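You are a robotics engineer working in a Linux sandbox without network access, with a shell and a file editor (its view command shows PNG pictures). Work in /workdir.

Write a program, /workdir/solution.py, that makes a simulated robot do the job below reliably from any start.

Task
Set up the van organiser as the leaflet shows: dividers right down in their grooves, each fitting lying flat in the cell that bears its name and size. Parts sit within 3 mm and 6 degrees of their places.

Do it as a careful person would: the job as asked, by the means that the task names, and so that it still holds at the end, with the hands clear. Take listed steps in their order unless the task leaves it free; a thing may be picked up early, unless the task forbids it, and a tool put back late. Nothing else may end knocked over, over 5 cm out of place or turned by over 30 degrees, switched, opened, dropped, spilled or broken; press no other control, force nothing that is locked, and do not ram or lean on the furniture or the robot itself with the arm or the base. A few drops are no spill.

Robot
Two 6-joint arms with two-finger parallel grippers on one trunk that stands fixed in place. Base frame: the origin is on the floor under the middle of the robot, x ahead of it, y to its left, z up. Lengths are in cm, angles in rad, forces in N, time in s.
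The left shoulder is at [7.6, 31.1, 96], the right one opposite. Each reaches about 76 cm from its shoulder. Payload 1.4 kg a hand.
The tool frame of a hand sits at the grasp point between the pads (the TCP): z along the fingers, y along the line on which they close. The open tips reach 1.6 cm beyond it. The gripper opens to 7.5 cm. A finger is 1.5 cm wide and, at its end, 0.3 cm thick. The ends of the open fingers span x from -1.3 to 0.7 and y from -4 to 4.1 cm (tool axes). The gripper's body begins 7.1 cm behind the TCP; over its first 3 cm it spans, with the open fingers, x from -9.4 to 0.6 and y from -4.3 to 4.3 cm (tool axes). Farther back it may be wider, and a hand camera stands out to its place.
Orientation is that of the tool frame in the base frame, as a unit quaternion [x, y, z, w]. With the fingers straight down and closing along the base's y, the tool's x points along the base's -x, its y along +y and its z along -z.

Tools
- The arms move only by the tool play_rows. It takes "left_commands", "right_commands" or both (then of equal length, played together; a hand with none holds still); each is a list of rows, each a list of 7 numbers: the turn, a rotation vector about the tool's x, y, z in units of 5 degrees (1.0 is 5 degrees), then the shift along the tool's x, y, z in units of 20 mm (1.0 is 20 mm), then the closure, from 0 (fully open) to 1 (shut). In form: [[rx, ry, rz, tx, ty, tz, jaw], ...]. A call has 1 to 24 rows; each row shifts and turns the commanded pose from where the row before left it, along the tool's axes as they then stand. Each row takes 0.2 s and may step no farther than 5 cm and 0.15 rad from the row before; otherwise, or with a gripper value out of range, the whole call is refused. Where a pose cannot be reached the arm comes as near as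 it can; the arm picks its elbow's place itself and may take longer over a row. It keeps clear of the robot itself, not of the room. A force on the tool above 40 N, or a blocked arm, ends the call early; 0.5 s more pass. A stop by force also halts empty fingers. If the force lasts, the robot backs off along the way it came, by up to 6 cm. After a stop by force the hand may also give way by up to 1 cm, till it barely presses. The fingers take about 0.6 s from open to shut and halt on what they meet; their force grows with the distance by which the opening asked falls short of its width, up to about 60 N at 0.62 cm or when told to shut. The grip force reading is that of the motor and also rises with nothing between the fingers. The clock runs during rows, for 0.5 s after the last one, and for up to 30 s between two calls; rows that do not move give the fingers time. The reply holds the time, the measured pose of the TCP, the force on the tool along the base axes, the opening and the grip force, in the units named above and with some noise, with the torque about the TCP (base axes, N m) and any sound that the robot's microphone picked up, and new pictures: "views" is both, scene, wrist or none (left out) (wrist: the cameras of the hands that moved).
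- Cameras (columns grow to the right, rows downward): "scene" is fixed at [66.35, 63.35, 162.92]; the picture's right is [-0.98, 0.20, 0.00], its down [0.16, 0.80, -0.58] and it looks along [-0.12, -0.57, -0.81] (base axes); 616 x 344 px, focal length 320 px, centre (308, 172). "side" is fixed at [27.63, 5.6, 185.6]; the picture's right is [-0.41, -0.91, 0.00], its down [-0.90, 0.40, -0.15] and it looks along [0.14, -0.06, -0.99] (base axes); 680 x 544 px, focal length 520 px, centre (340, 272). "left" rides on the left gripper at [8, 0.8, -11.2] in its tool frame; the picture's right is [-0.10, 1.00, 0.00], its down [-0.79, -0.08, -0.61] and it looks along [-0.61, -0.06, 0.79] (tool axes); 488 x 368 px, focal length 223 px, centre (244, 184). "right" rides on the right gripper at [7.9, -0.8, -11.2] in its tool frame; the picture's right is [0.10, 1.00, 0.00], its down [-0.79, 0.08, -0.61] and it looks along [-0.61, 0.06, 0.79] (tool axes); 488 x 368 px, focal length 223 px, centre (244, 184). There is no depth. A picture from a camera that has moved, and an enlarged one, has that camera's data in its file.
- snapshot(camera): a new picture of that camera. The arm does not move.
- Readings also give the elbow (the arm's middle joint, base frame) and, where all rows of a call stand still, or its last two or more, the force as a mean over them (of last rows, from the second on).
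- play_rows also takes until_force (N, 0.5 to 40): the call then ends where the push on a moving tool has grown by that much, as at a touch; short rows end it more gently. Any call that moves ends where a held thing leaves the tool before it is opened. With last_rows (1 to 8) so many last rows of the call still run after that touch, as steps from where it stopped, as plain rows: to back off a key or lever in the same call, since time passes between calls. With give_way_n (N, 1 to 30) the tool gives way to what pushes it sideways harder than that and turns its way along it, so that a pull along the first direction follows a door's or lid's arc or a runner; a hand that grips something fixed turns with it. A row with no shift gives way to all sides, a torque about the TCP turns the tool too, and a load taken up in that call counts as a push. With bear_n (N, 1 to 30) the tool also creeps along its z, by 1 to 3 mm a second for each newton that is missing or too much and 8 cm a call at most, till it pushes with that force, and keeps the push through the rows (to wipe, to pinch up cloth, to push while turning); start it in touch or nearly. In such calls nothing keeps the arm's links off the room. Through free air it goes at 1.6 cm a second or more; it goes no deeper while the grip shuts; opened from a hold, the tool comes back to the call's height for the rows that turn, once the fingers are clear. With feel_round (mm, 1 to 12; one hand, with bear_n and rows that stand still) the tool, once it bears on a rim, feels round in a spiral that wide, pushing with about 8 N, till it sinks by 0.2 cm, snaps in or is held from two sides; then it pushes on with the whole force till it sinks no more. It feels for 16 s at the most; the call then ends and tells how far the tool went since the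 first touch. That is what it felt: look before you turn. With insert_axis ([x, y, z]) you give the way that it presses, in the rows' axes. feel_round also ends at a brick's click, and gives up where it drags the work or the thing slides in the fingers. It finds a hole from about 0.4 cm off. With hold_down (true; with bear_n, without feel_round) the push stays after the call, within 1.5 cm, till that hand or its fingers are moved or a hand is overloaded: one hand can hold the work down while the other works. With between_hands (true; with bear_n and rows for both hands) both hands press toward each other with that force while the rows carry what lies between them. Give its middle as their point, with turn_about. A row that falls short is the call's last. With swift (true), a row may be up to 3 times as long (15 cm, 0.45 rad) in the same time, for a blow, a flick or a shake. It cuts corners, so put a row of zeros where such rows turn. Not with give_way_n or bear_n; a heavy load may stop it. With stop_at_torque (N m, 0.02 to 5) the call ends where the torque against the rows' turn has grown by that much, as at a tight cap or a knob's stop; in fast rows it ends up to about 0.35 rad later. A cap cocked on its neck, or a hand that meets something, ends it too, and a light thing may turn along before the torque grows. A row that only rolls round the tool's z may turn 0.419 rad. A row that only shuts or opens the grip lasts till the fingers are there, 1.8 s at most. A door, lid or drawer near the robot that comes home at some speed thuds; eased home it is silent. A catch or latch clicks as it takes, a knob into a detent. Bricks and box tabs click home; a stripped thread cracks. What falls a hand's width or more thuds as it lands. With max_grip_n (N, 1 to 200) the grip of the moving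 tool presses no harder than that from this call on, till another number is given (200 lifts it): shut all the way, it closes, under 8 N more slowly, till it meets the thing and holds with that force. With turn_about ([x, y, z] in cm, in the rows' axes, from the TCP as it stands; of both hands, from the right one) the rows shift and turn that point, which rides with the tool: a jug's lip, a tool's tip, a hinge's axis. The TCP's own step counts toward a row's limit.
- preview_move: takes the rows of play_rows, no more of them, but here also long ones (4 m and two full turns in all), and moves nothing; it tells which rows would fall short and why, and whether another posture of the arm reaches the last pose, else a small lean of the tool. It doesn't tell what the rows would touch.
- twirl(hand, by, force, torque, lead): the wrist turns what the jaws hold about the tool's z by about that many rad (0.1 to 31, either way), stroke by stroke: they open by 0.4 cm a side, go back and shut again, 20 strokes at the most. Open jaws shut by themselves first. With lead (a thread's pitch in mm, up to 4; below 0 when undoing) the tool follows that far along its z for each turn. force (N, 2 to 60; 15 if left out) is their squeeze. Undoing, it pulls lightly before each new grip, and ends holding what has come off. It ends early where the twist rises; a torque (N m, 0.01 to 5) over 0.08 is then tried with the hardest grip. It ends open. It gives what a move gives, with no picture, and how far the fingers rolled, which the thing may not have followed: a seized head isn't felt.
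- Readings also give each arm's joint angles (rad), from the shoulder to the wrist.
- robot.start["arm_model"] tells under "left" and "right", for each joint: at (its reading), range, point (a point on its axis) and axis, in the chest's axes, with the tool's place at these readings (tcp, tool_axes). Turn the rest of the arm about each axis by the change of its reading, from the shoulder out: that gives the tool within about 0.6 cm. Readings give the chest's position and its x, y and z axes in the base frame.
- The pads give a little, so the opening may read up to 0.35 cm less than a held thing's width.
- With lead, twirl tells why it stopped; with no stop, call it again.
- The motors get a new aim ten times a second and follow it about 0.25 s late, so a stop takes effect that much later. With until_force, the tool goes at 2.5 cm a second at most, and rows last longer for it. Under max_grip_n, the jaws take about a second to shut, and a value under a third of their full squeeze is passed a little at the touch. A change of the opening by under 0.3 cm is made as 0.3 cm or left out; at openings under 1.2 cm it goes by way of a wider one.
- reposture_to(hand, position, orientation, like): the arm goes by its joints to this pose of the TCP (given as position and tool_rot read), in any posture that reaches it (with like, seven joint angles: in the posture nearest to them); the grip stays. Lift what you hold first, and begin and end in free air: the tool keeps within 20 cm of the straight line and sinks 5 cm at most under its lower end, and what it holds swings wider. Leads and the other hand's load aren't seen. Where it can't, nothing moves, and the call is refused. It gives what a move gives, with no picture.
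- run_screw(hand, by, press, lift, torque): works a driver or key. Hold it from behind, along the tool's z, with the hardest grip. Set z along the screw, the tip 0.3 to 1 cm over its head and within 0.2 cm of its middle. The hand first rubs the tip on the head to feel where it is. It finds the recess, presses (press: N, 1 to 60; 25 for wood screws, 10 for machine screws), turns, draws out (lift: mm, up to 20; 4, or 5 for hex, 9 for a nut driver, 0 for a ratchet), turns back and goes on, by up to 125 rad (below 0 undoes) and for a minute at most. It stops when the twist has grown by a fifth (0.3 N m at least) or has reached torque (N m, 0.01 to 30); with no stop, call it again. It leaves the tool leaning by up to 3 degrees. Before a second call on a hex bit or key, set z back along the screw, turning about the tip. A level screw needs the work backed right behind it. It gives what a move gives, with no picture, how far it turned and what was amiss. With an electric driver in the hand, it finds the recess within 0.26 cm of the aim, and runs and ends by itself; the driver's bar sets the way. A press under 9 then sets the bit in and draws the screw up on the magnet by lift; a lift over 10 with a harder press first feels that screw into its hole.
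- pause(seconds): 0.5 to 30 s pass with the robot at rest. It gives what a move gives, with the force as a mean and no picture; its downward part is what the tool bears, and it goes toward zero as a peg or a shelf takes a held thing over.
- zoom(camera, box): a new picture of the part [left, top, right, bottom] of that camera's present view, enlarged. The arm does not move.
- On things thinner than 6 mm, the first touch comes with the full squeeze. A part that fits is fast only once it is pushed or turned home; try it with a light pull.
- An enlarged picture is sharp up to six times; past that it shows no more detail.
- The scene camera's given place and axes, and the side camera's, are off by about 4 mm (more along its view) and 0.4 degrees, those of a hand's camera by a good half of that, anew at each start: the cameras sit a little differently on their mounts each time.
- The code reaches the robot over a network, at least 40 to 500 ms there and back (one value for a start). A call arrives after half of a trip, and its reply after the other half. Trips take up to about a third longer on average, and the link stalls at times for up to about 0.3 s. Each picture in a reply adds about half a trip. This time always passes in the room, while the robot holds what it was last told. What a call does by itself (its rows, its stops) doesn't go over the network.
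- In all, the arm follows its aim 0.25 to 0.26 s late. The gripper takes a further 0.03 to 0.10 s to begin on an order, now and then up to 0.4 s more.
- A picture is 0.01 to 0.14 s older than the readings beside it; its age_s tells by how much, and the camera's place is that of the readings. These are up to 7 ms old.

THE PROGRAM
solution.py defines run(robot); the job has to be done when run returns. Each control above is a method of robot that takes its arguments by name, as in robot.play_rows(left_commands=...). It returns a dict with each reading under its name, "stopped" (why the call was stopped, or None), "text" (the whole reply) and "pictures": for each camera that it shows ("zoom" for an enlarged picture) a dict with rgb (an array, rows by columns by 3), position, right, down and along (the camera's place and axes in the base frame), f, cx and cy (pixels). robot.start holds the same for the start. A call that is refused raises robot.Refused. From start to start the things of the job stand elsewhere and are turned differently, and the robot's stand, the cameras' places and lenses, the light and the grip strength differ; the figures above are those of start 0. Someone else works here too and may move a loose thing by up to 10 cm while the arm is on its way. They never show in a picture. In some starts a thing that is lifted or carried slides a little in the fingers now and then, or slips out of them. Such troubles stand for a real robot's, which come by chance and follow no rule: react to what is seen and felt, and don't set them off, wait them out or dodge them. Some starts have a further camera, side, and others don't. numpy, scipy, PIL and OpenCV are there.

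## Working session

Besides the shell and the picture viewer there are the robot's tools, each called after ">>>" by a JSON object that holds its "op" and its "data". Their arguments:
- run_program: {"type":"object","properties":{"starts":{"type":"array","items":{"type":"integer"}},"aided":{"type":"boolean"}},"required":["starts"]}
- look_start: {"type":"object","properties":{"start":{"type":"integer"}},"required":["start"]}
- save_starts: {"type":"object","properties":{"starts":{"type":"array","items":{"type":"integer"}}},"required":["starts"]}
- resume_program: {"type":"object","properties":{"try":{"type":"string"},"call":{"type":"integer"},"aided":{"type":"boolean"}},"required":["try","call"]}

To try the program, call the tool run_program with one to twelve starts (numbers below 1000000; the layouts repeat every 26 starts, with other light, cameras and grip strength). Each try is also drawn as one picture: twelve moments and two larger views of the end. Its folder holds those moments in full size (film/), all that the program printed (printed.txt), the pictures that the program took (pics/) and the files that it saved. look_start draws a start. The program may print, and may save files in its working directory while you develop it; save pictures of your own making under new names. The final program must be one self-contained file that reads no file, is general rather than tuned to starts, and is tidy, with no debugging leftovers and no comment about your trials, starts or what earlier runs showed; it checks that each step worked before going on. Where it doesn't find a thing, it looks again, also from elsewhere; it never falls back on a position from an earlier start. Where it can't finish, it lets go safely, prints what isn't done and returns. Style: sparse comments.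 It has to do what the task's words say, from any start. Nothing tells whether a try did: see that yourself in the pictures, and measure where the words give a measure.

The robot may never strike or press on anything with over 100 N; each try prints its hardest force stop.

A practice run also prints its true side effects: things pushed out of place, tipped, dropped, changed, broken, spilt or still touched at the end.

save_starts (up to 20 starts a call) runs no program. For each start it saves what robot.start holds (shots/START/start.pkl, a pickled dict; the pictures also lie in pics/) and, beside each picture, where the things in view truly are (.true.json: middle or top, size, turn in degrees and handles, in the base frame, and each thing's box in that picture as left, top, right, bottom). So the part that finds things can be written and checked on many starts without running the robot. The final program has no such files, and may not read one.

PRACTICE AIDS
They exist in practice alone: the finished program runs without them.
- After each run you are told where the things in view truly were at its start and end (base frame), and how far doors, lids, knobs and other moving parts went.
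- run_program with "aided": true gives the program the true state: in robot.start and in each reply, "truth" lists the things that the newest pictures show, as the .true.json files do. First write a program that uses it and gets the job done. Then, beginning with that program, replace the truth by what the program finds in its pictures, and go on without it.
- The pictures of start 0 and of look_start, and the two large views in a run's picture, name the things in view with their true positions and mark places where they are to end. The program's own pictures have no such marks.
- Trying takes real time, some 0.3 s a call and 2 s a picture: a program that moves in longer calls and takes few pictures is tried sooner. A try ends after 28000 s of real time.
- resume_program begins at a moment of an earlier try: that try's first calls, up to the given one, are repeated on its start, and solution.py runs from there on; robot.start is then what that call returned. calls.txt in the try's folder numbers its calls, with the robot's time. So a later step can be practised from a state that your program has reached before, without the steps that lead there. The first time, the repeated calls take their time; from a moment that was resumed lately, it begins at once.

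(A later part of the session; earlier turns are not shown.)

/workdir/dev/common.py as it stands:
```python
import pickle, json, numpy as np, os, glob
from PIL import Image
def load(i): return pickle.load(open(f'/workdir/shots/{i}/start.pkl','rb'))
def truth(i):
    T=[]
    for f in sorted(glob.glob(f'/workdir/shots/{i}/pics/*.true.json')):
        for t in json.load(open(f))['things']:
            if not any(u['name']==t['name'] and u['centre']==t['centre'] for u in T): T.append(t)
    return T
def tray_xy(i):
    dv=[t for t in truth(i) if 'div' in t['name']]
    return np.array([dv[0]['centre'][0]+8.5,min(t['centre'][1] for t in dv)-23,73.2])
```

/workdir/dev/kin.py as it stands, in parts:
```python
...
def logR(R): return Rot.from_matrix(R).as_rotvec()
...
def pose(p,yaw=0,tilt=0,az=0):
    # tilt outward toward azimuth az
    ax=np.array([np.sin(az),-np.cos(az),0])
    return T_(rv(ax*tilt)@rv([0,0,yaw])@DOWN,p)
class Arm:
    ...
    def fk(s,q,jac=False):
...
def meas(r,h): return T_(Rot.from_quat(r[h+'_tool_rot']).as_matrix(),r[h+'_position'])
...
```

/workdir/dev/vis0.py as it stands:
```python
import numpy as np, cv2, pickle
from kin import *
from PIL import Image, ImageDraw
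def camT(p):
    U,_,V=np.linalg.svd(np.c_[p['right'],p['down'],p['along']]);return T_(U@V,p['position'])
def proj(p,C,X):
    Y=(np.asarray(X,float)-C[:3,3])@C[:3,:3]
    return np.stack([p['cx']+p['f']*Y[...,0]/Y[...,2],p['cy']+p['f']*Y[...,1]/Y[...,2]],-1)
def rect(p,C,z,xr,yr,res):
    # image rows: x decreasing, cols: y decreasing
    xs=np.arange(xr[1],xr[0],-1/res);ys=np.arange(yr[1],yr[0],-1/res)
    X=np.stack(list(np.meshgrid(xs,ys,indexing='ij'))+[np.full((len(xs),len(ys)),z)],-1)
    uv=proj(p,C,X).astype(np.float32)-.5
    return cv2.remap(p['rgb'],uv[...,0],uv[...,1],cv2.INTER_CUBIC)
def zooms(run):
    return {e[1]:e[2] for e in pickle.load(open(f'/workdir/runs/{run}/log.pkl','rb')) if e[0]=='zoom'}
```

View /workdir/view/a.png

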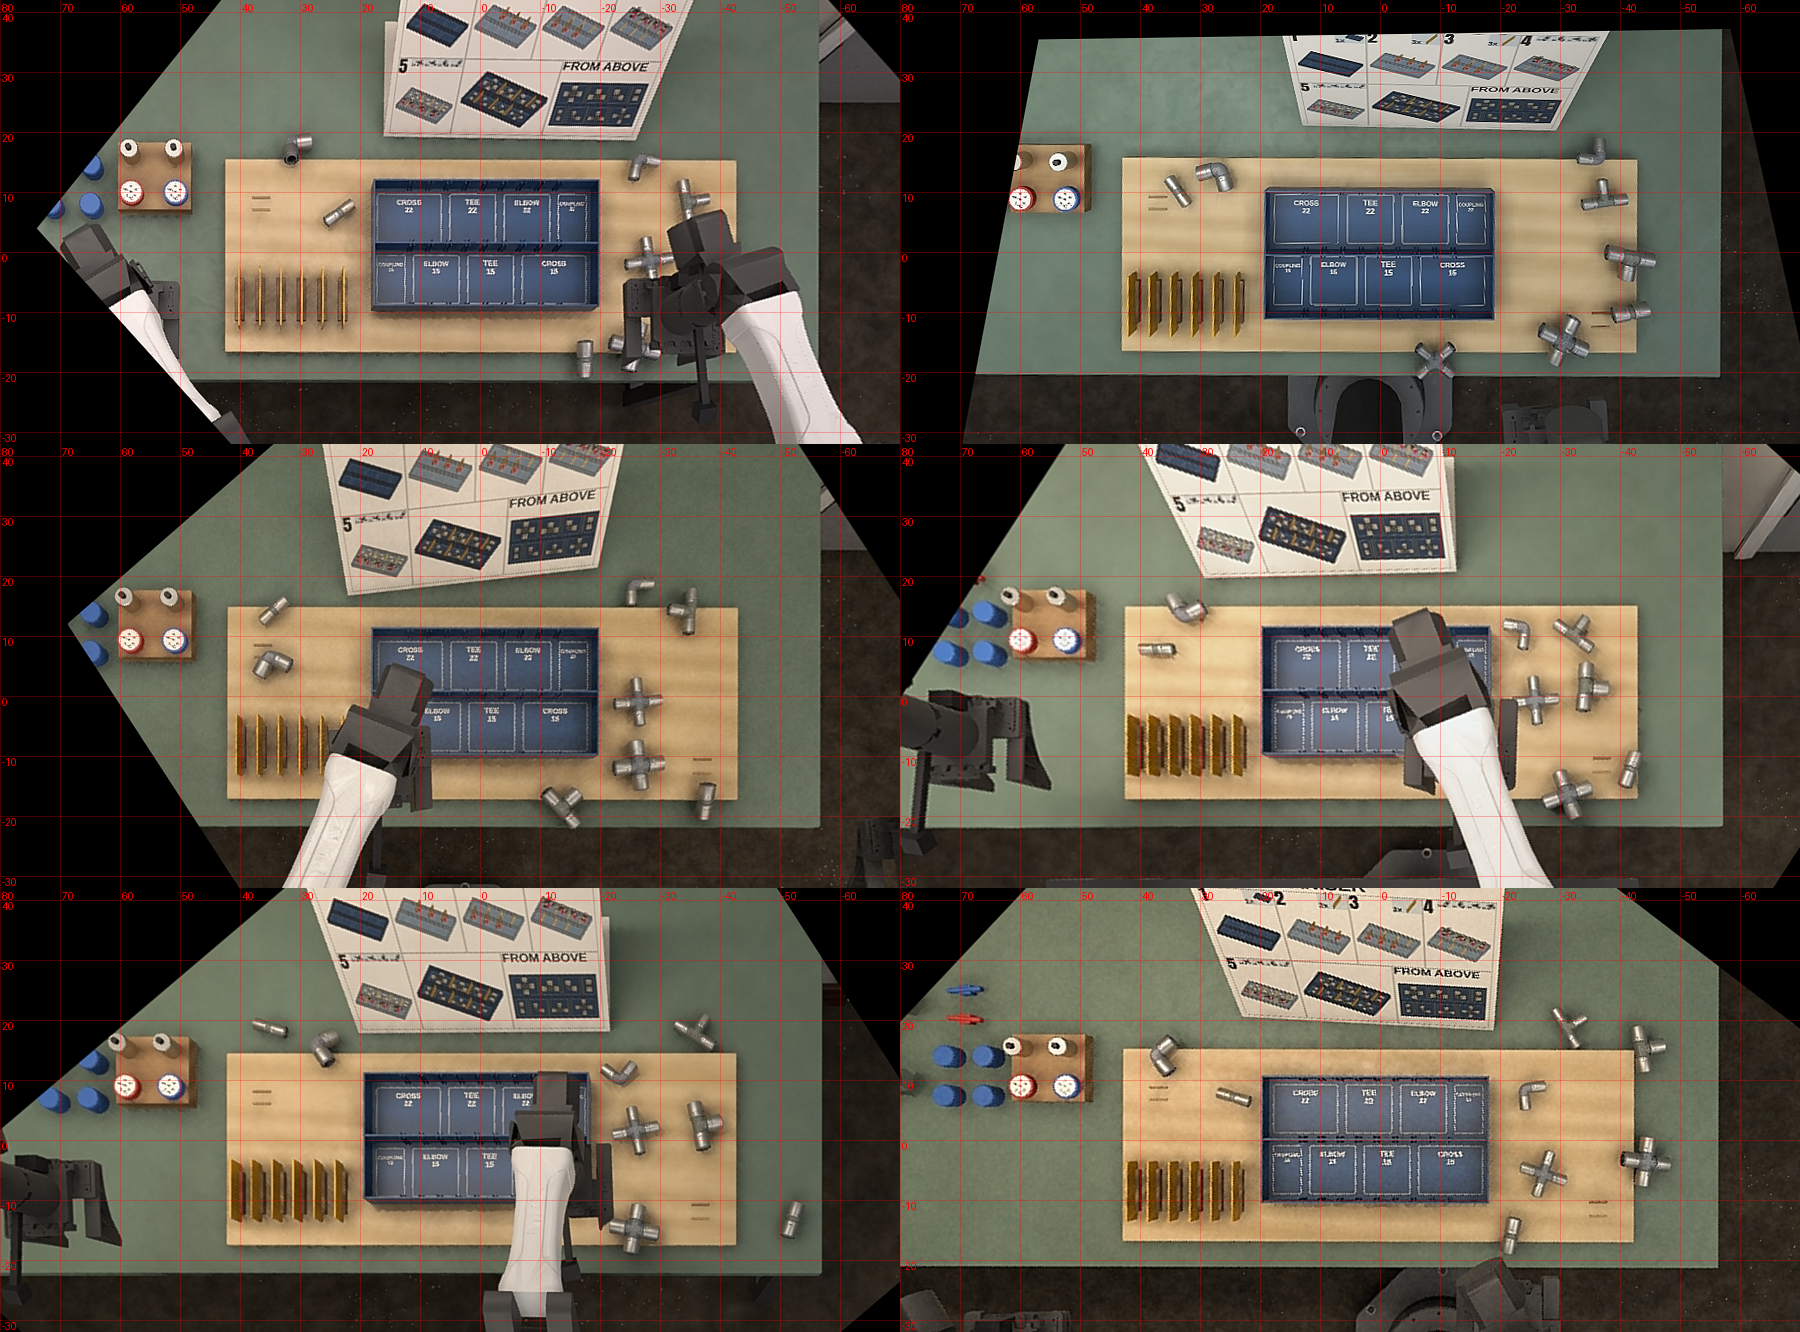

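```bash
cd /workdir/dev && cat > aik.py <<'E'
from kin import *
LIM=np.array([[-2.58309,3.01942],[-1.53589,2.05949],[.5,3.05433],[-1.53589,1.53589],[.03491,3.10669],[-2.05949,2.05949]])
def aik(T,sg):
    x,z,p=T[...,:3,0],T[...,:3,2],T[...,:3,3]
    C=p-16.63*z-4.4*x-[6,30*sg,96]
    phi=np.arctan2(C[...,1],C[...,0]);er=np.stack([np.cos(phi),np.sin(phi),0*phi],-1);n=np.stack([-np.sin(phi),np.cos(phi),0*phi],-1)
    zr,zn,zz=(z*er).sum(-1),(z*n).sum(-1),z[...,2]
    psi=np.arctan2(zr,zz)%(2*np.pi)
    r=np.hypot(C[...,0],C[...,1])-2-7.4*np.sin(psi);h=C[...,2]-7.4*np.cos(psi)
    a,b=26.4,np.hypot(6,24.5);d=np.hypot(r,h)
    e=np.arccos(np.clip((d*d-a*a-b*b)/(2*a*b),-1,1))
    q2=np.arctan2(r,h)-np.arctan2(b*np.sin(e),a+b*np.cos(e));q3=e+np.arctan2(6,24.5)
    q5=np.arccos(np.clip(-sg*zn,-1,1))
    x0=er*np.cos(psi)[...,None]-np.sin(psi)[...,None]*np.array([0,0,1.])
    q6=-sg*np.arctan2((np.cross(x0,x)*z).sum(-1),(x0*x).sum(-1))
    return np.stack([-sg*phi,q2,q3,psi-q2-q3,q5,q6],-1)
def margin(q): return np.minimum(q-LIM[:,0],LIM[:,1]-q).min(-1)
E
python3 - <<'E'
from aik import *
from common import *
np.set_printoptions(precision=3,suppress=True,linewidth=200)
S=load(0)
for h,sg in(('left',1),('right',-1)):
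    a=Arm(S,h);q=np.array([.3,.7,1.1,.9,1.2,.8]);print(aik(a.fk(q),sg))
def ok(p,th,sg):
    return all(margin(aik(pose(p+np.array([0,0,dz]),0,th,0),sg))>.03 for dz in(0,2.5,5))
def mint(p,sg,dx):
    for th in range(-20,60,1):
        if ok(np.array(p)+[dx,0,0],np.radians(th),sg): return th
    return 99
for dx in(0,-3):
  print('grip offset',dx)
  for X in(46.3,51.3,56.3):
    for Y in(-13,-8,-3,2,7):
        print(X,Y,'rack R',[mint([X-8.5,Y+23+3.4*k,76.8],-1,dx) for k in range(3)],'L',mint([X-8.5,Y+40,76.8],1,dx),'far L/R',[(mint([X+5.05,Y+y,77.2],1,dx),mint([X+5.05,Y+y,77.2],-1,dx)) for y in(6,-3,-12)],'near',[(mint([X-5.05,Y+y,77.2],1,dx),mint([X-5.05,Y+y,77.2],-1,dx)) for y in(12,3,-6)])
E
```

```text
[0.3   0.701 1.098 0.901 1.2   0.8  ]
[0.3   0.7   1.099 0.9   1.2   0.8  ]
grip offset 0
46.3 -13 rack R [7, 18, 30] L -20 far L/R [(31, 8), (54, 0), (99, -5)] near [(-5, -9), (16, -18), (46, -20)]
46.3 -8 rack R [23, 37, 53] L -20 far L/R [(21, 15), (40, 4), (99, -3)] near [(-13, 1), (3, -14), (28, -20)]
46.3 -3 rack R [44, 99, 99] L -20 far L/R [(13, 23), (28, 9), (51, 0)] near [(-17, 13), (-7, -7), (13, -17)]
46.3 2 rack R [99, 99, 99] L -20 far L/R [(7, 33), (19, 16), (37, 5)] near [(-20, 28), (-14, 3), (1, -13)]
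46.3 7 rack R [99, 99, 99] L -20 far L/R [(2, 45), (12, 25), (26, 10)] near [(-20, 46), (-18, 16), (-9, -5)]
51.3 -13 rack R [19, 29, 40] L -20 far L/R [(42, 20), (99, 12), (99, 8)] near [(7, 4), (27, -8), (55, -14)]
51.3 -8 rack R [34, 46, 99] L -20 far L/R [(32, 26), (51, 15), (99, 9)] near [(-1, 13), (15, -2), (38, -11)]
51.3 -3 rack R [53, 99, 99] L -20 far L/R [(24, 34), (39, 21), (99, 12)] near [(-7, 24), (6, 6), (24, -7)]
51.3 2 rack R [99, 99, 99] L -20 far L/R [(18, 44), (30, 27), (48, 16)] near [(-11, 38), (-2, 15), (13, -1)]
51.3 7 rack R [99, 99, 99] L -18 far L/R [(14, 56), (23, 36), (37, 22)] near [(-14, 55), (-8, 27), (4, 7)]
56.3 -13 rack R [30, 39, 50] L -13 far L/R [(53, 31), (99, 23), (99, 19)] near [(19, 16), (37, 4), (99, -3)]
56.3 -8 rack R [44, 55, 99] L -13 far L/R [(43, 37), (99, 27), (99, 21)] near [(11, 24), (26, 10), (48, 1)]
56.3 -3 rack R [99, 99, 99] L -12 far L/R [(36, 45), (51, 32), (99, 24)] near [(5, 35), (17, 17), (35, 5)]
56.3 2 rack R [99, 99, 99] L -10 far L/R [(30, 55), (42, 39), (99, 28)] near [(1, 48), (10, 26), (24, 11)]
56.3 7 rack R [99, 99, 99] L -7 far L/R [(25, 99), (34, 47), (49, 33)] near [(-3, 99), (4, 37), (16, 19)]
grip offset -3
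46.3 -13 rack R [0, 11, 24] L -20 far L/R [(24, 1), (48, -8), (99, -11)] near [(-12, -15), (9, -20), (41, -20)]
46.3 -8 rack R [17, 31, 49] L -20 far L/R [(14, 8), (34, -4), (99, -10)] near [(-19, -7), (-4, -20), (21, -20)]
46.3 -3 rack R [39, 58, 99] L -20 far L/R [(6, 16), (22, 2), (45, -7)] near [(-20, 6), (-14, -14), (6, -20)]
46.3 2 rack R [99, 99, 99] L -20 far L/R [(-1, 26), (12, 9), (31, -3)] near [(-20, 21), (-20, -4), (-7, -19)]
46.3 7 rack R [99, 99, 99] L -20 far L/R [(-6, 39), (5, 18), (20, 3)] near [(-20, 41), (-20, 9), (-15, -12)]
51.3 -13 rack R [12, 22, 34] L -20 far L/R [(35, 13), (59, 4), (99, 0)] near [(0, -3), (20, -14), (49, -19)]
51.3 -8 rack R [28, 40, 56] L -20 far L/R [(25, 19), (44, 8), (99, 2)] near [(-8, 6), (8, -10), (32, -17)]
51.3 -3 rack R [47, 99, 99] L -20 far L/R [(18, 27), (33, 14), (55, 5)] near [(-13, 18), (-2, -2), (18, -13)]
51.3 2 rack R [99, 99, 99] L -20 far L/R [(12, 37), (24, 21), (42, 9)] near [(-17, 32), (-10, 8), (6, -8)]
51.3 7 rack R [99, 99, 99] L -20 far L/R [(7, 50), (16, 29), (31, 15)] near [(-19, 49), (-14, 20), (-3, 0)]
56.3 -13 rack R [23, 33, 44] L -19 far L/R [(46, 24), (99, 16), (99, 12)] near [(12, 9), (31, -3), (59, -10)]
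56.3 -8 rack R [38, 50, 99] L -19 far L/R [(36, 30), (56, 20), (99, 14)] near [(4, 18), (20, 3), (42, -7)]
56.3 -3 rack R [56, 99, 99] L -18 far L/R [(29, 38), (44, 25), (99, 17)] near [(-2, 28), (10, 10), (28, -2)]
56.3 2 rack R [99, 99, 99] L -16 far L/R [(23, 48), (35, 32), (53, 21)] near [(-7, 42), (3, 20), (18, 4)]
56.3 7 rack R [99, 99, 99] L -14 far L/R [(18, 99), (28, 40), (42, 26)] near [(-10, 59), (-3, 31), (9, 12)]
```

```bash
cd /workdir/dev && cat > cal3.py <<'E'
from trayfit0 import *
np.set_printoptions(precision=2,suppress=True,linewidth=200)
for st in (0,1,6):
  L=pickle.load(open(f'../runs/006_start{st}/log.pkl','rb'));S=L[0][1]
  for h in('left','right'):
    arm=Arm(S,h);A=[];B=[];Q=[];F=[];JJ=[];prev=meas(S,h)
    for e in L[1:]:
        if e[1]!=h: continue
        r=e[3];q=np.array(r[h+'_joint angles'])[[0,1,3,4,5,6]];qc=arm.ik(e[2],q)[0]
        w=logR(prev[:3,:3].T@e[2][:3,:3]);a=.75
        qp=arm.ik(T_(prev[:3,:3]@rv(w*a),prev[:3,3]*(1-a)+a*e[2][:3,3]),qc)[0];prev=e[2]
        A.append(np.degrees(qc-qp));B.append(np.degrees(qc-q));Q.append(q);F.append(np.r_[r[h+'_mean force'],r[h+'_torque']]);JJ.append(arm.fk(q,True)[1])
    A=np.array(A);B=np.array(B);Q=np.array(Q);F=np.array(F)
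    print(st,h,' '.join('%+.2f(%.2f)/%+.2f(%.2f)'%(B[A[:,j]>1.5,j].mean(),B[A[:,j]>1.5,j].std(),B[A[:,j]<-1.5,j].mean(),B[A[:,j]<-1.5,j].std()) for j in range(6)))
    X=[];Y=[]
    for J,b,f in zip(JJ,np.radians(B),F):
        J=J.copy();J[:3]/=100;Ji=np.linalg.inv(J.T);X.append(Ji[:3]*b);Y.append(f[:3])
    X=np.concatenate(X);Y=np.concatenate(Y);k=np.linalg.lstsq(X,Y,rcond=None)[0];print('   full',k,np.std(X@k-Y))
    X=[]
    for J,b,f in zip(JJ,np.radians(B),F):
        X.append(np.linalg.pinv(J[:3].T/100)*b)
    X=np.concatenate(X);k=np.linalg.lstsq(X,Y,rcond=None)[0];print('   pos',k,np.std(X@k-Y))
    if st==1 and h=='right':
        for i in np.argsort(Q[:,2]): print(Q[i,1:4],A[i,1:4],B[i,1:4])
E
python3 cal3.py 2>&1 | grep -v Warn
```

```text
0 left +0.12(0.14)/-0.25(0.15) +1.43(0.43)/-2.24(0.35) +1.11(0.40)/-0.89(0.97) +0.87(0.46)/-1.23(0.36) +1.34(0.18)/-0.98(0.06) +1.21(0.11)/-0.86(0.14)
   full [-40.16 -59.02   2.8  -12.94  -4.91  -5.92] 2.4652698093343495
   pos [   7.83  -31.48 -253.12   -6.12  -20.16  113.3 ] 4.582425826998
0 right +0.07(0.15)/-0.18(0.19) +1.57(0.43)/-2.26(0.28) +0.76(0.54)/-1.44(0.70) +1.25(0.43)/-1.19(0.20) +0.89(0.26)/-1.45(0.12) +0.92(0.08)/-0.80(0.16)
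   full [-38.62 -66.3   12.5  -22.86 -12.54  -5.37] 2.286429333578614
   pos [   0.32  -35.49 -253.43   16.65    2.26  193.44] 3.9690393307664027
1 left +0.05(0.17)/-0.16(0.10) +1.36(0.87)/-2.18(0.43) +1.02(0.37)/-0.95(0.70) +1.09(0.48)/-1.62(0.34) +1.29(0.13)/-1.16(0.11) +0.97(0.09)/-0.91(0.14)
   full [-48.4  -45.76  -9.38  -1.41  -2.77  -3.24] 3.229183166773075
   pos [  -6.88  -43.95 -316.33  -28.07    9.35 -130.92] 4.102045686717228
1 right +0.29(0.13)/-0.20(0.16) +1.36(0.35)/-2.02(0.57) +1.15(0.35)/-1.02(0.34) +1.18(0.33)/-1.65(0.19) +0.89(0.20)/-1.02(0.12) +0.73(0.18)/-0.73(0.12)
   full [-53.97 -55.17 -19.79  -6.82  -6.74  -6.88] 1.8237122964260335
   pos [ -33.87  -34.8  -291.61   -8.19   11.31 -109.93] 3.8822169439310357
[0.99 0.59 1.26] [-0.45  0.87 -0.26] [ 0.41  0.5  -0.04]
[1.01 0.67 0.95] [  7.32 -14.7    6.22] [ 1.39 -0.86  1.2 ]
[1.   0.68 1.04] [-1.97  5.53 -3.96] [-1.28  0.57 -1.25]
[1.   0.72 1.23] [ 0.23 -1.18 -1.12] [ 1.4  -0.36 -0.96]
[0.96 0.75 1.25] [-1.27  1.42  4.31] [-1.83  0.03  1.63]
[1.01 0.87 0.82] [  5.89 -10.27   4.8 ] [ 1.97 -1.61  1.66]
[0.87 0.9  0.85] [ 1.59 -4.77  1.11] [ 0.81 -1.03  1.57]
[0.92 0.91 1.17] [ 3.73 -3.59  3.83] [ 1.53 -1.05  1.12]
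[0.83 0.91 1.  ] [-1.05 -1.91  3.37] [-0.02 -0.78  1.26]
[0.9  0.92 1.31] [ 1.29 -1.88  3.1 ] [ 1.39 -0.76  0.85]
[0.98 0.93 1.27] [-6.22 11.61 -1.78] [-2.4   1.33 -1.69]
[0.87 0.99 1.11] [-2.17  3.2   2.31] [-0.82  1.41  0.64]
[0.88 1.1  0.83] [-2.91  3.85 -0.08] [-2.19  0.94  0.18]
[0.73 1.12 1.04] [-4.16  4.67 -3.26] [-2.46  1.41 -1.66]
[0.83 1.19 0.77] [-5.49 11.22 -9.98] [-2.52  1.4  -1.7 ]
[0.81 1.19 0.73] [ 4.29 -7.47  2.94] [ 1.28 -0.54  0.9 ]
[0.83 1.26 0.73] [1.23 1.58 0.26] [-1.05  0.67 -0.92]
[0.78 1.27 0.93] [-3.98  8.72 -3.41] [-2.45  1.65 -1.92]
[0.79 1.29 0.6 ] [ 1.12  0.61 -5.32] [ 1.59  1.21 -1.94]
[0.84 1.3  0.6 ] [-2.31  7.53 -9.54] [-2.31  0.72 -1.69]
[0.79 1.34 0.63] [-0.47  4.42 -2.32] [-2.63  1.33 -1.49]
[0.71 1.34 0.72] [-1.77  0.98 -0.1 ] [-1.52  0.98 -1.02]
[0.73 1.47 0.55] [  8.48  -2.84 -12.29] [ 1.19 -0.94 -1.56]
[0.64 1.57 0.61] [-6.2  12.43 -8.59] [-2.29  1.25 -1.62]
[0.02 1.83 1.29] [-0.43 -2.75  7.18] [-0.07 -1.58  1.39]
6 left +0.03(0.16)/-0.32(0.16) +1.79(0.33)/-1.54(0.48) +0.64(0.21)/-1.53(0.34) +1.34(0.26)/-1.15(0.17) +1.03(0.06)/-1.01(0.22) +0.89(0.12)/-1.21(0.11)
   full [-36.1  -46.55 -21.57   1.25   3.77  -4.66] 1.9493336936181338
   pos [  -3.79  -27.56 -255.95   -3.15   -3.73   81.93] 2.9146281263411016
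6 right +0.36(0.09)/-0.20(0.13) +1.38(0.31)/-2.25(0.22) +0.92(0.25)/-1.27(0.54) +1.11(0.32)/-1.11(0.22) +1.10(0.10)/-1.20(0.21) +0.71(0.10)/-0.84(0.13)
   full [-39.44 -45.89 -11.31 -28.86 -14.03  -7.73] 2.2101191247937098
   pos [ -61.18  -25.1  -284.84   26.79  -13.12   36.34] 3.85465161029287
```

```bash
cd /workdir; ls; ls dev view runs; cat dev/common.py dev/kin.py dev/aik.py dev/rig.py dev/vis0.py
```

```text
dev
pics
runs
shots
solution.py
start0
view
dev:
__pycache__
aik.py
ba.py
cal.pkl
cal1.py
cal2.pkl
cal2.py
cal3.py
common.py
kin.py
mont.py
rig.py
trayfit0.py
vis0.py

runs:
003_start0
004_start0
005_start0
006_start0
006_start1
006_start6
007_start0

view:
a.png
b.png
c.png
floor.png
side0.png
side1.png
top.png
import pickle, json, numpy as np, os, glob
from PIL import Image
def load(i): return pickle.load(open(f'/workdir/shots/{i}/start.pkl','rb'))
def truth(i):
    T=[]
    for f in sorted(glob.glob(f'/workdir/shots/{i}/pics/*.true.json')):
        for t in json.load(open(f))['things']:
            if not any(u['name']==t['name'] and u['centre']==t['centre'] for u in T): T.append(t)
    return T
def tray_xy(i):
    dv=[t for t in truth(i) if 'div' in t['name']]
    return np.array([dv[0]['centre'][0]+8.5,min(t['centre'][1] for t in dv)-23,73.2])
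import numpy as np
from scipy.spatial.transform import Rotation as Rot
def rv(v): return Rot.from_rotvec(v).as_matrix()
def logR(R): return Rot.from_matrix(R).as_rotvec()
def T_(R,p):
    T=np.eye(4);T[:3,:3]=R;T[:3,3]=p;return T
def inv(T):
    return T_(T[:3,:3].T,-T[:3,:3].T@T[:3,3])
DOWN=np.diag([-1.,1,-1])
def pose(p,yaw=0,tilt=0,az=0):
    # tilt outward toward azimuth az
    ax=np.array([np.sin(az),-np.cos(az),0])
    return T_(rv(ax*tilt)@rv([0,0,yaw])@DOWN,p)
class Arm:
    def __init__(s,start,h):
        m=start['arm_model'][h]; k=[0,1,3,4,5,6]
        s.P=np.array(m['point'])[k]+start['chest position'];s.A=np.array(m['axis'])[k];s.A/=np.linalg.norm(s.A,axis=1)[:,None]
        s.q0=np.array(m['at'])[k];s.lim=np.array(m['range'])[k]
        U,_,V=np.linalg.svd(np.array(m['tool_axes']).T)
        s.T0=T_(U@V,np.array(m['tcp'])+start['chest position'])
    def fk(s,q,jac=False):
        T=np.eye(4);ax=[];pt=[]
        for j in range(6):
            ax.append(T[:3,:3]@s.A[j]);pt.append(T[:3,:3]@s.P[j]+T[:3,3])
            R=rv(s.A[j]*(q[j]-s.q0[j]));T=T@T_(R,s.P[j]-R@s.P[j])
        T=T@s.T0
        if not jac: return T
        ax=np.array(ax);pt=np.array(pt)
        return T,np.r_[np.cross(ax,T[:3,3]-pt).T,ax.T],pt,ax
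    def ik(s,G,q=None):
        q=np.array([0,.6,1.2,1.,1.57,0]) if q is None else q.copy()
        W=np.r_[1,1,1,20,20,20]
        for i in range(60):
            T,J,_,_=s.fk(q,True)
            e=np.r_[G[:3,3]-T[:3,3],logR(G[:3,:3]@T[:3,:3].T)]*W
            if np.abs(e).max()<1e-3: break
            J=J*W[:,None]
            d=np.linalg.solve(J.T@J+0.3*np.eye(6),J.T@e)
            d*=min(1,.4/np.abs(d).max())
            q=np.clip(q+d,s.lim[:,0],s.lim[:,1]);q[2]=max(q[2],.25)
        return q,np.abs(e).max()
def meas(r,h): return T_(Rot.from_quat(r[h+'_tool_rot']).as_matrix(),r[h+'_position'])
def rows_to(A,B,jaw,step=3.,ang=.13,n=None):
    w=logR(A[:3,:3].T@B[:3,:3]);d=B[:3,3]-A[:3,3]
    n=n or max(1,int(np.ceil(max(np.linalg.norm(d)/step,np.linalg.norm(w)/ang))))
    out=[]
    for i in range(n):
        R=A[:3,:3]@rv(w*i/n)
        out.append([*(np.degrees(w/n)/5),*(R.T@d/n/2),jaw])
    return [[float(x) for x in r] for r in out]
from kin import *
LIM=np.array([[-2.58309,3.01942],[-1.53589,2.05949],[.5,3.05433],[-1.53589,1.53589],[.03491,3.10669],[-2.05949,2.05949]])
def aik(T,sg):
    x,z,p=T[...,:3,0],T[...,:3,2],T[...,:3,3]
    C=p-16.63*z-4.4*x-[6,30*sg,96]
    phi=np.arctan2(C[...,1],C[...,0]);er=np.stack([np.cos(phi),np.sin(phi),0*phi],-1);n=np.stack([-np.sin(phi),np.cos(phi),0*phi],-1)
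    zr,zn,zz=(z*er).sum(-1),(z*n).sum(-1),z[...,2]
    psi=np.arctan2(zr,zz)%(2*np.pi)
    r=np.hypot(C[...,0],C[...,1])-2-7.4*np.sin(psi);h=C[...,2]-7.4*np.cos(psi)
    a,b=26.4,np.hypot(6,24.5);d=np.hypot(r,h)
    e=np.arccos(np.clip((d*d-a*a-b*b)/(2*a*b),-1,1))
    q2=np.arctan2(r,h)-np.arctan2(b*np.sin(e),a+b*np.cos(e));q3=e+np.arctan2(6,24.5)
    q5=np.arccos(np.clip(-sg*zn,-1,1))
    x0=er*np.cos(psi)[...,None]-np.sin(psi)[...,None]*np.array([0,0,1.])
    q6=-sg*np.arctan2((np.cross(x0,x)*z).sum(-1),(x0*x).sum(-1))
    return np.stack([-sg*phi,q2,q3,psi-q2-q3,q5,q6],-1)
def margin(q): return np.minimum(q-LIM[:,0],LIM[:,1]-q).min(-1)
from kin import *
import pickle
from PIL import Image
np.set_printoptions(precision=3,suppress=True,linewidth=200)
class Rig:
    def __init__(s,robot):
        s.robot=robot;s.S=S=robot.start
        s.cmd={h:meas(S,h) for h in('left','right')}
        s.arm={h:Arm(S,h) for h in s.cmd};s.log=[('start',S)];s.last=S
    def go(s,h,G,jaw=0,still=2,step=3,say=True,**kw):
        rows=rows_to(s.cmd[h],G,jaw,step)+[[0]*6+[jaw]]*still
        while rows:
            k=dict(kw)
            if len(rows)>24: k.pop('views',None)
            r=s.robot.play_rows(**{h+'_commands':rows[:24]},**k);rows=rows[24:]
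        s.cmd[h]=G;s.last=r
        M=meas(r,h);q=np.array(r[h+'_joint angles'])[[0,1,3,4,5,6]]
        qi,e=s.arm[h].ik(G,q)
        if say: print(h,'err',M[:3,3]-G[:3,3],'dq',np.degrees(q-qi).round(2),'ik',round(e,3),'F',r[h+'_wrist_force'],r[h+'_gripper_width'],r[h+'_grip_force'],r['stopped'],r['clock'])
        s.log.append(('go',h,G,r));return r
    def zoom(s,name,cam,box):
        p=s.robot.zoom(camera=cam,box=box)['pictures']['zoom'];s.log.append(('zoom',name,p));Image.fromarray(p['rgb']).save(name+'.png');return p
    def zat(s,name,cam,X,half):
        c=s.S['pictures'][cam] if cam in('scene','side') else s.last['pictures'][cam]
        d=np.array(X)-c['position'];z=d@c['along'];H,W=c['rgb'].shape[:2]
        u=c['cx']+c['f']*(d@c['right'])/z;v=c['cy']+c['f']*(d@c['down'])/z;w=half*c['f']/z
        return s.zoom(name,cam,[max(0,int(u-w)),max(0,int(v-w*H/W)),min(W,int(u+w)),min(H,int(v+w*H/W))])
    def save(s): pickle.dump(s.log,open('log.pkl','wb'))
def campose(arm_start,h,pos,look,roll=0):
    # tool pose whose camera sits at pos and looks at look
    pass
import numpy as np, cv2, pickle
from kin import *
from PIL import Image, ImageDraw
def camT(p):
    U,_,V=np.linalg.svd(np.c_[p['right'],p['down'],p['along']]);return T_(U@V,p['position'])
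def proj(p,C,X):
    Y=(np.asarray(X,float)-C[:3,3])@C[:3,:3]
    return np.stack([p['cx']+p['f']*Y[...,0]/Y[...,2],p['cy']+p['f']*Y[...,1]/Y[...,2]],-1)
def rect(p,C,z,xr,yr,res):
    # image rows: x decreasing, cols: y decreasing
    xs=np.arange(xr[1],xr[0],-1/res);ys=np.arange(yr[1],yr[0],-1/res)
    X=np.stack(list(np.meshgrid(xs,ys,indexing='ij'))+[np.full((len(xs),len(ys)),z)],-1)
    uv=proj(p,C,X).astype(np.float32)-.5
    return cv2.remap(p['rgb'],uv[...,0],uv[...,1],cv2.INTER_CUBIC)
def zooms(run):
    return {e[1]:e[2] for e in pickle.load(open(f'/workdir/runs/{run}/log.pkl','rb')) if e[0]=='zoom'}
```

```bash
cd /workdir; cat dev/trayfit0.py; cat dev/cal3.py; cat solution.py
```

```text
from vis0 import *
def skew(v):
    z=np.zeros(v.shape[:-1]);return np.stack([np.stack([z,-v[...,2],v[...,1]],-1),np.stack([v[...,2],z,-v[...,0]],-1),np.stack([-v[...,1],v[...,0],z],-1)],-2)
G0=dict(floor=.3,rim=4.0,rowx=5.05,hx=3.96,h12=5.25,h9=3.775,h6=2.31,c12=12.,c9a=1.5,c9b=7.5,c6=15.,L=18.3,W=10.25)
def model(g,step=.35):
    X=[];Tn=[];K=[];Out=[]
    def seg(a,b,k,out=(0,0,0),n=None):
        a=np.array(a,float);b=np.array(b,float)
        for t in (np.arange(n)+.5)/n: X.append(a+(b-a)*t);Tn.append((b-a)/np.linalg.norm(b-a));K.append(k);Out.append(out)
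    for s in(1,-1):
        for c,h,n in((g['c12'],g['h12'],28),(g['c9a'],g['h9'],20),(-g['c9b'],g['h9'],20),(-g['c6'],g['h6'],12)):
            x=s*g['rowx'];y=s*c;z=g['floor'];hx=g['hx']
            for e in(1,-1):
                seg((x+e*hx,y-h+.35,z),(x+e*hx,y+h-.35,z),0,n=n);seg((x-hx+.35,y+e*h,z),(x+hx-.35,y+e*h,z),0,n=20)
    L,W,H=g['L'],g['W'],g['rim']
    for e in(1,-1):
        for z,k in((H,1),(0,2)):
            seg((e*W,-L,z),(e*W,L,z),k,(e,0,0),n=70);seg((-W,e*L,z),(W,e*L,z),k,(0,e,0),n=40)
    return np.array(X),np.array(Tn),np.array(K),np.array(Out,float)
BOX=np.array([[[-10.25,-18.3,0],[-9.95,18.3,4]],[[9.95,-18.3,0],[10.25,18.3,4]],[[-.15,-18.3,0],[.15,18.3,4]],[[-10.25,18,0],[10.25,18.3,4]],[[-10.25,-18.3,0],[10.25,-18,4]]],float)
def hidden(X,c,B,m=.1):
    d=c-X;d=np.where(np.abs(d)<1e-9,1e-9,d)
    a=(B[None,:,0]-m-X[:,None])/d[:,None];b=(B[None,:,1]+m-X[:,None])/d[:,None]
    t0=np.minimum(a,b).max(2);t1=np.maximum(a,b).min(2)
    return ((t1>t0)&(t1>0)).any(1)
def samp(im,uv):
    sh=uv.shape[:-1];u=(uv.reshape(-1,2)-.5).astype(np.float32);n=len(u);pad=(-n)%1000
    u=np.r_[u,np.zeros((pad,2),np.float32)].reshape(-1,1000,2)
    return cv2.remap(im,u,None,cv2.INTER_LINEAR,borderMode=cv2.BORDER_REPLICATE).reshape(-1)[:n].reshape(sh)
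def gripmask(p,hand):
    H,W=p['rgb'].shape[:2];m=np.zeros((H,W),np.uint8)
    if hand:
        rgb=cv2.GaussianBlur(p['rgb'],(0,0),1.5).astype(float)
        dark=((rgb.max(2)<95)&((rgb.max(2)-rgb.min(2))<.28*rgb.max(2)+2)).astype(np.uint8)
        v=(np.arange(H)-p['cy'])/p['f']*222.7+184
        dark[v<140]=0;dark[v>255]=1
        m=cv2.dilate(cv2.morphologyEx(dark,cv2.MORPH_OPEN,np.ones((5,5))),np.ones((7,7)))
    return m.astype(np.float32)
def chans(p):
    r=p['rgb'].astype(np.float32);return r[...,0]*.7+r[...,1]*.3,(r[...,0]-r[...,2])
def measure(p,C,M,R,mask,ch):
    X,Tn,K,Out=M;c=C[:3,3]
    face=((c-X)*Out).sum(1)
    dist=np.linalg.norm(c-X,axis=1)
    ok=np.where(K==0,~hidden(X,c,BOX,.15),np.where(K==1,face<-.02*dist,face>.02*dist))
    ok&=((X-c)@C[:3,2]>3)
    uv=proj(p,C,X);H,W=mask.shape
    ok&=(uv[:,0]>4)&(uv[:,0]<W-4)&(uv[:,1]>4)&(uv[:,1]<H-4);ok&=samp(mask,np.clip(uv,0,5000))<.1
    i=np.nonzero(ok)[0];uv=uv[i]
    t=proj(p,C,X[i]+Tn[i]*.01)-uv;t/=np.linalg.norm(t,axis=1)[:,None];n=np.c_[-t[:,1],t[:,0]]
    o=proj(p,C,X[i]+Out[i]*.01)-uv;n*=np.where((o*n).sum(1)<0,-1,1)[:,None]
    w=int(max(3,round(2*1.2*.1*p['f']/np.median(dist[i]))))
    s=np.arange(-2*R-w-1,2*R+w+2)*.5
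    P=uv[:,None,None]+s[None,:,None,None]*n[:,None,None]+np.array([-1.5,-.5,.5,1.5])[None,None,:,None]*t[:,None,None]
    a=samp(ch[0],P).mean(2);b=samp(ch[1],P).mean(2)
    from scipy.ndimage import gaussian_filter1d as gf
    a=gf(a,max(1,w/3),axis=1);b=gf(b,1.2,axis=1)
    ridge=a[:,w:-w]-(a[:,:-2*w]+a[:,2*w:])/2;gate=a[:,w:-w]-np.maximum(a[:,:-2*w],a[:,2*w:])
    stp=(b[:,w+2:len(s)-w+2]-b[:,w-2:len(s)-w-2])
    resp=np.where((K[i]==0)[:,None],ridge,stp);gate=np.where((K[i]==0)[:,None],gate,stp)
    ss=s[w:-w]
    pk=(resp[:,1:-1]>=resp[:,:-2])&(resp[:,1:-1]>resp[:,2:])
    sc=np.where(pk,gate[:,1:-1],0)*np.exp(-.5*(ss[1:-1]/R)**2)
    k=sc.argmax(1)+1;j=np.arange(len(i));good=sc.max(1)>8
    y0,y1,y2=resp[j,k-1],resp[j,k],resp[j,k+1]
    d=ss[k]+.5*np.clip((y0-y2)/(2*(y0-2*y1+y2)-1e-9),-1,1)
    return i[good],(uv+d[:,None]*n)[good],n[good],len(i)
def fit(p,C,M,hand,Rs=(8,5,3,2,2)):
    mask=gripmask(p,hand);ch=chans(p);C=C.copy()
    for R in Rs:
        i,uv,n,tot=measure(p,C,M,R,mask,ch)
        if len(i)<20: return C,0,9,None
        for it in range(4):
            Y=(M[0][i]-C[:3,3])@C[:3,:3];r=((uv-proj(p,C,M[0][i]))*n).sum(1)
            g=p['f']/Y[:,2:]*np.c_[n,-(n*Y[:,:2]).sum(1)/Y[:,2]]
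            J=np.c_[-g,np.cross(g,Y)]
            w=1/(1+(r/(R*.2))**2)**2*np.where(M[2][i]==0,1,.5)
            d=np.linalg.solve(J.T@(J*w[:,None])+np.diag([1,1,1,300,300,300.]),J.T@(w*r))
            C=C@T_(rv(d[3:]),d[:3])
    return C,(np.abs(r)<.5).sum()/tot,np.median(np.abs(r)),(i,uv,n,r)
def search(p,C,M,rng):
    best=None;mask=gripmask(p,True);r=p['rgb'].astype(np.float32)
    blue=((r[...,2]-r[...,0])>.12*r[...,2]+3).astype(np.float32)
    blue=cv2.morphologyEx(blue,cv2.MORPH_CLOSE,np.ones((5,5)));m=cv2.GaussianBlur((2*blue-1)*(1-mask),(0,0),2)
    m[[0,-1]]=0;m[:,[0,-1]]=0
    X,Tn,K,Out=M;face=((C[:3,3]-X)*Out).sum(1);k=((K==1)&(face<0))|((K==2)&(face>0))
    P=np.r_[X[k]-Out[k]*.7,X[k]+Out[k]*.7][::2];wt=np.r_[np.ones(k.sum()),-np.ones(k.sum())][::2]
    mu=np.zeros(6);cov=np.diag(np.r_[.7,.7,.7,.06,.06,.06]**2);S0=np.sqrt(np.diag(cov))
    for it in range(8):
        D=rng.multivariate_normal(mu,cov,800);Rm=C[:3,:3]@rv(D[:,3:]);c=C[:3,3]+D[:,:3]@C[:3,:3].T
        Y=np.einsum('nki,nij->nkj',P[None]-c[:,None],Rm);uv=Y[...,:2]/np.maximum(Y[...,2:],1)*p['f']+[p['cx'],p['cy']]
        sc=samp(m,np.clip(uv,-9,2000))@wt-1.5*((D/S0)**2).sum(1);e=D[np.argsort(-sc)[:60]];mu=e.mean(0);cov=np.cov(e.T)*1.3
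    return C@T_(rv(mu[3:]),mu[:3])
def draw(p,C,M,res):
    im=Image.fromarray(p['rgb']).resize((p['rgb'].shape[1]*2,p['rgb'].shape[0]*2),Image.BICUBIC);d=ImageDraw.Draw(im)
    if res:
      for u,r in zip(proj(p,C,M[0][res[0]])*2,res[3]): d.ellipse([u[0]-1.5,u[1]-1.5,u[0]+.5,u[1]+.5],fill='lime' if abs(r)<.5 else 'red')
    return im
from trayfit0 import *
np.set_printoptions(precision=2,suppress=True,linewidth=200)
for st in (0,1,6):
  L=pickle.load(open(f'../runs/006_start{st}/log.pkl','rb'));S=L[0][1]
  for h in('left','right'):
    arm=Arm(S,h);A=[];B=[];Q=[];F=[];JJ=[];prev=meas(S,h)
    for e in L[1:]:
        if e[1]!=h: continue
        r=e[3];q=np.array(r[h+'_joint angles'])[[0,1,3,4,5,6]];qc=arm.ik(e[2],q)[0]
        w=logR(prev[:3,:3].T@e[2][:3,:3]);a=.75
        qp=arm.ik(T_(prev[:3,:3]@rv(w*a),prev[:3,3]*(1-a)+a*e[2][:3,3]),qc)[0];prev=e[2]
        A.append(np.degrees(qc-qp));B.append(np.degrees(qc-q));Q.append(q);F.append(np.r_[r[h+'_mean force'],r[h+'_torque']]);JJ.append(arm.fk(q,True)[1])
    A=np.array(A);B=np.array(B);Q=np.array(Q);F=np.array(F)
    print(st,h,' '.join('%+.2f(%.2f)/%+.2f(%.2f)'%(B[A[:,j]>1.5,j].mean(),B[A[:,j]>1.5,j].std(),B[A[:,j]<-1.5,j].mean(),B[A[:,j]<-1.5,j].std()) for j in range(6)))
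    X=[];Y=[]
    for J,b,f in zip(JJ,np.radians(B),F):
        J=J.copy();J[:3]/=100;Ji=np.linalg.inv(J.T);X.append(Ji[:3]*b);Y.append(f[:3])
    X=np.concatenate(X);Y=np.concatenate(Y);k=np.linalg.lstsq(X,Y,rcond=None)[0];print('   full',k,np.std(X@k-Y))
    X=[]
    for J,b,f in zip(JJ,np.radians(B),F):
        X.append(np.linalg.pinv(J[:3].T/100)*b)
    X=np.concatenate(X);k=np.linalg.lstsq(X,Y,rcond=None)[0];print('   pos',k,np.std(X@k-Y))
    if st==1 and h=='right':
        for i in np.argsort(Q[:,2]): print(Q[i,1:4],A[i,1:4],B[i,1:4])
import sys; sys.path.insert(0,'/workdir/dev')
from rig import *
import time
def run(robot):
    g=Rig(robot);h='left';arm=g.arm[h];out=open('out.txt','w')
    def P(*a): print(*a,file=out)
    G=pose([52,12,86],0,.3,0)
    g.go(h,G,say=False)
    qc=arm.ik(G)[0]
    def step(qn,still=2,n=1,**kw):
        Gn=arm.fk(qn);rows=rows_to(g.cmd[h],Gn,0,n=n)+[[0]*7]*still;g.cmd[h]=Gn
        r=robot.play_rows(left_commands=rows,**kw);g.log.append(('go',h,Gn,r))
        return np.array(r[h+'_joint angles'])[[0,1,3,4,5,6]],r
    P(robot.preview_move(left_commands=[[0,0,0,0,0,1,0]]))
    P(robot.preview_move(left_commands=[[0,0,0,-20,0,0,0]]))
    q0=qc.copy();t=time.time()
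    for d in [.5]*8+[.1]*4+[0,0]+[-.5]*10+[-.1]*4+[0,0]+[3,.2,.2,-3,-.2,-.2,4,-4]:
        qc=qc+np.radians(d);q,r=step(qc,still=0)
        P(d,'q',np.degrees(q-q0).round(2),'lag',np.degrees(qc-q).round(2),r['clock'])
    P('real',time.time()-t)
    q,r=step(q0,2,3)
    rows=rows_to(g.cmd[h],T_(G[:3,:3],G[:3,3]+[0,0,-12]),1,n=12)
    r=robot.play_rows(left_commands=[[0]*6+[1]]*4)
    r=robot.play_rows(left_commands=rows,until_force=5);P(r['text'])
    r=robot.play_rows(left_commands=[[0]*6+[1]]*3);P(r['text'])
    g.save()
```

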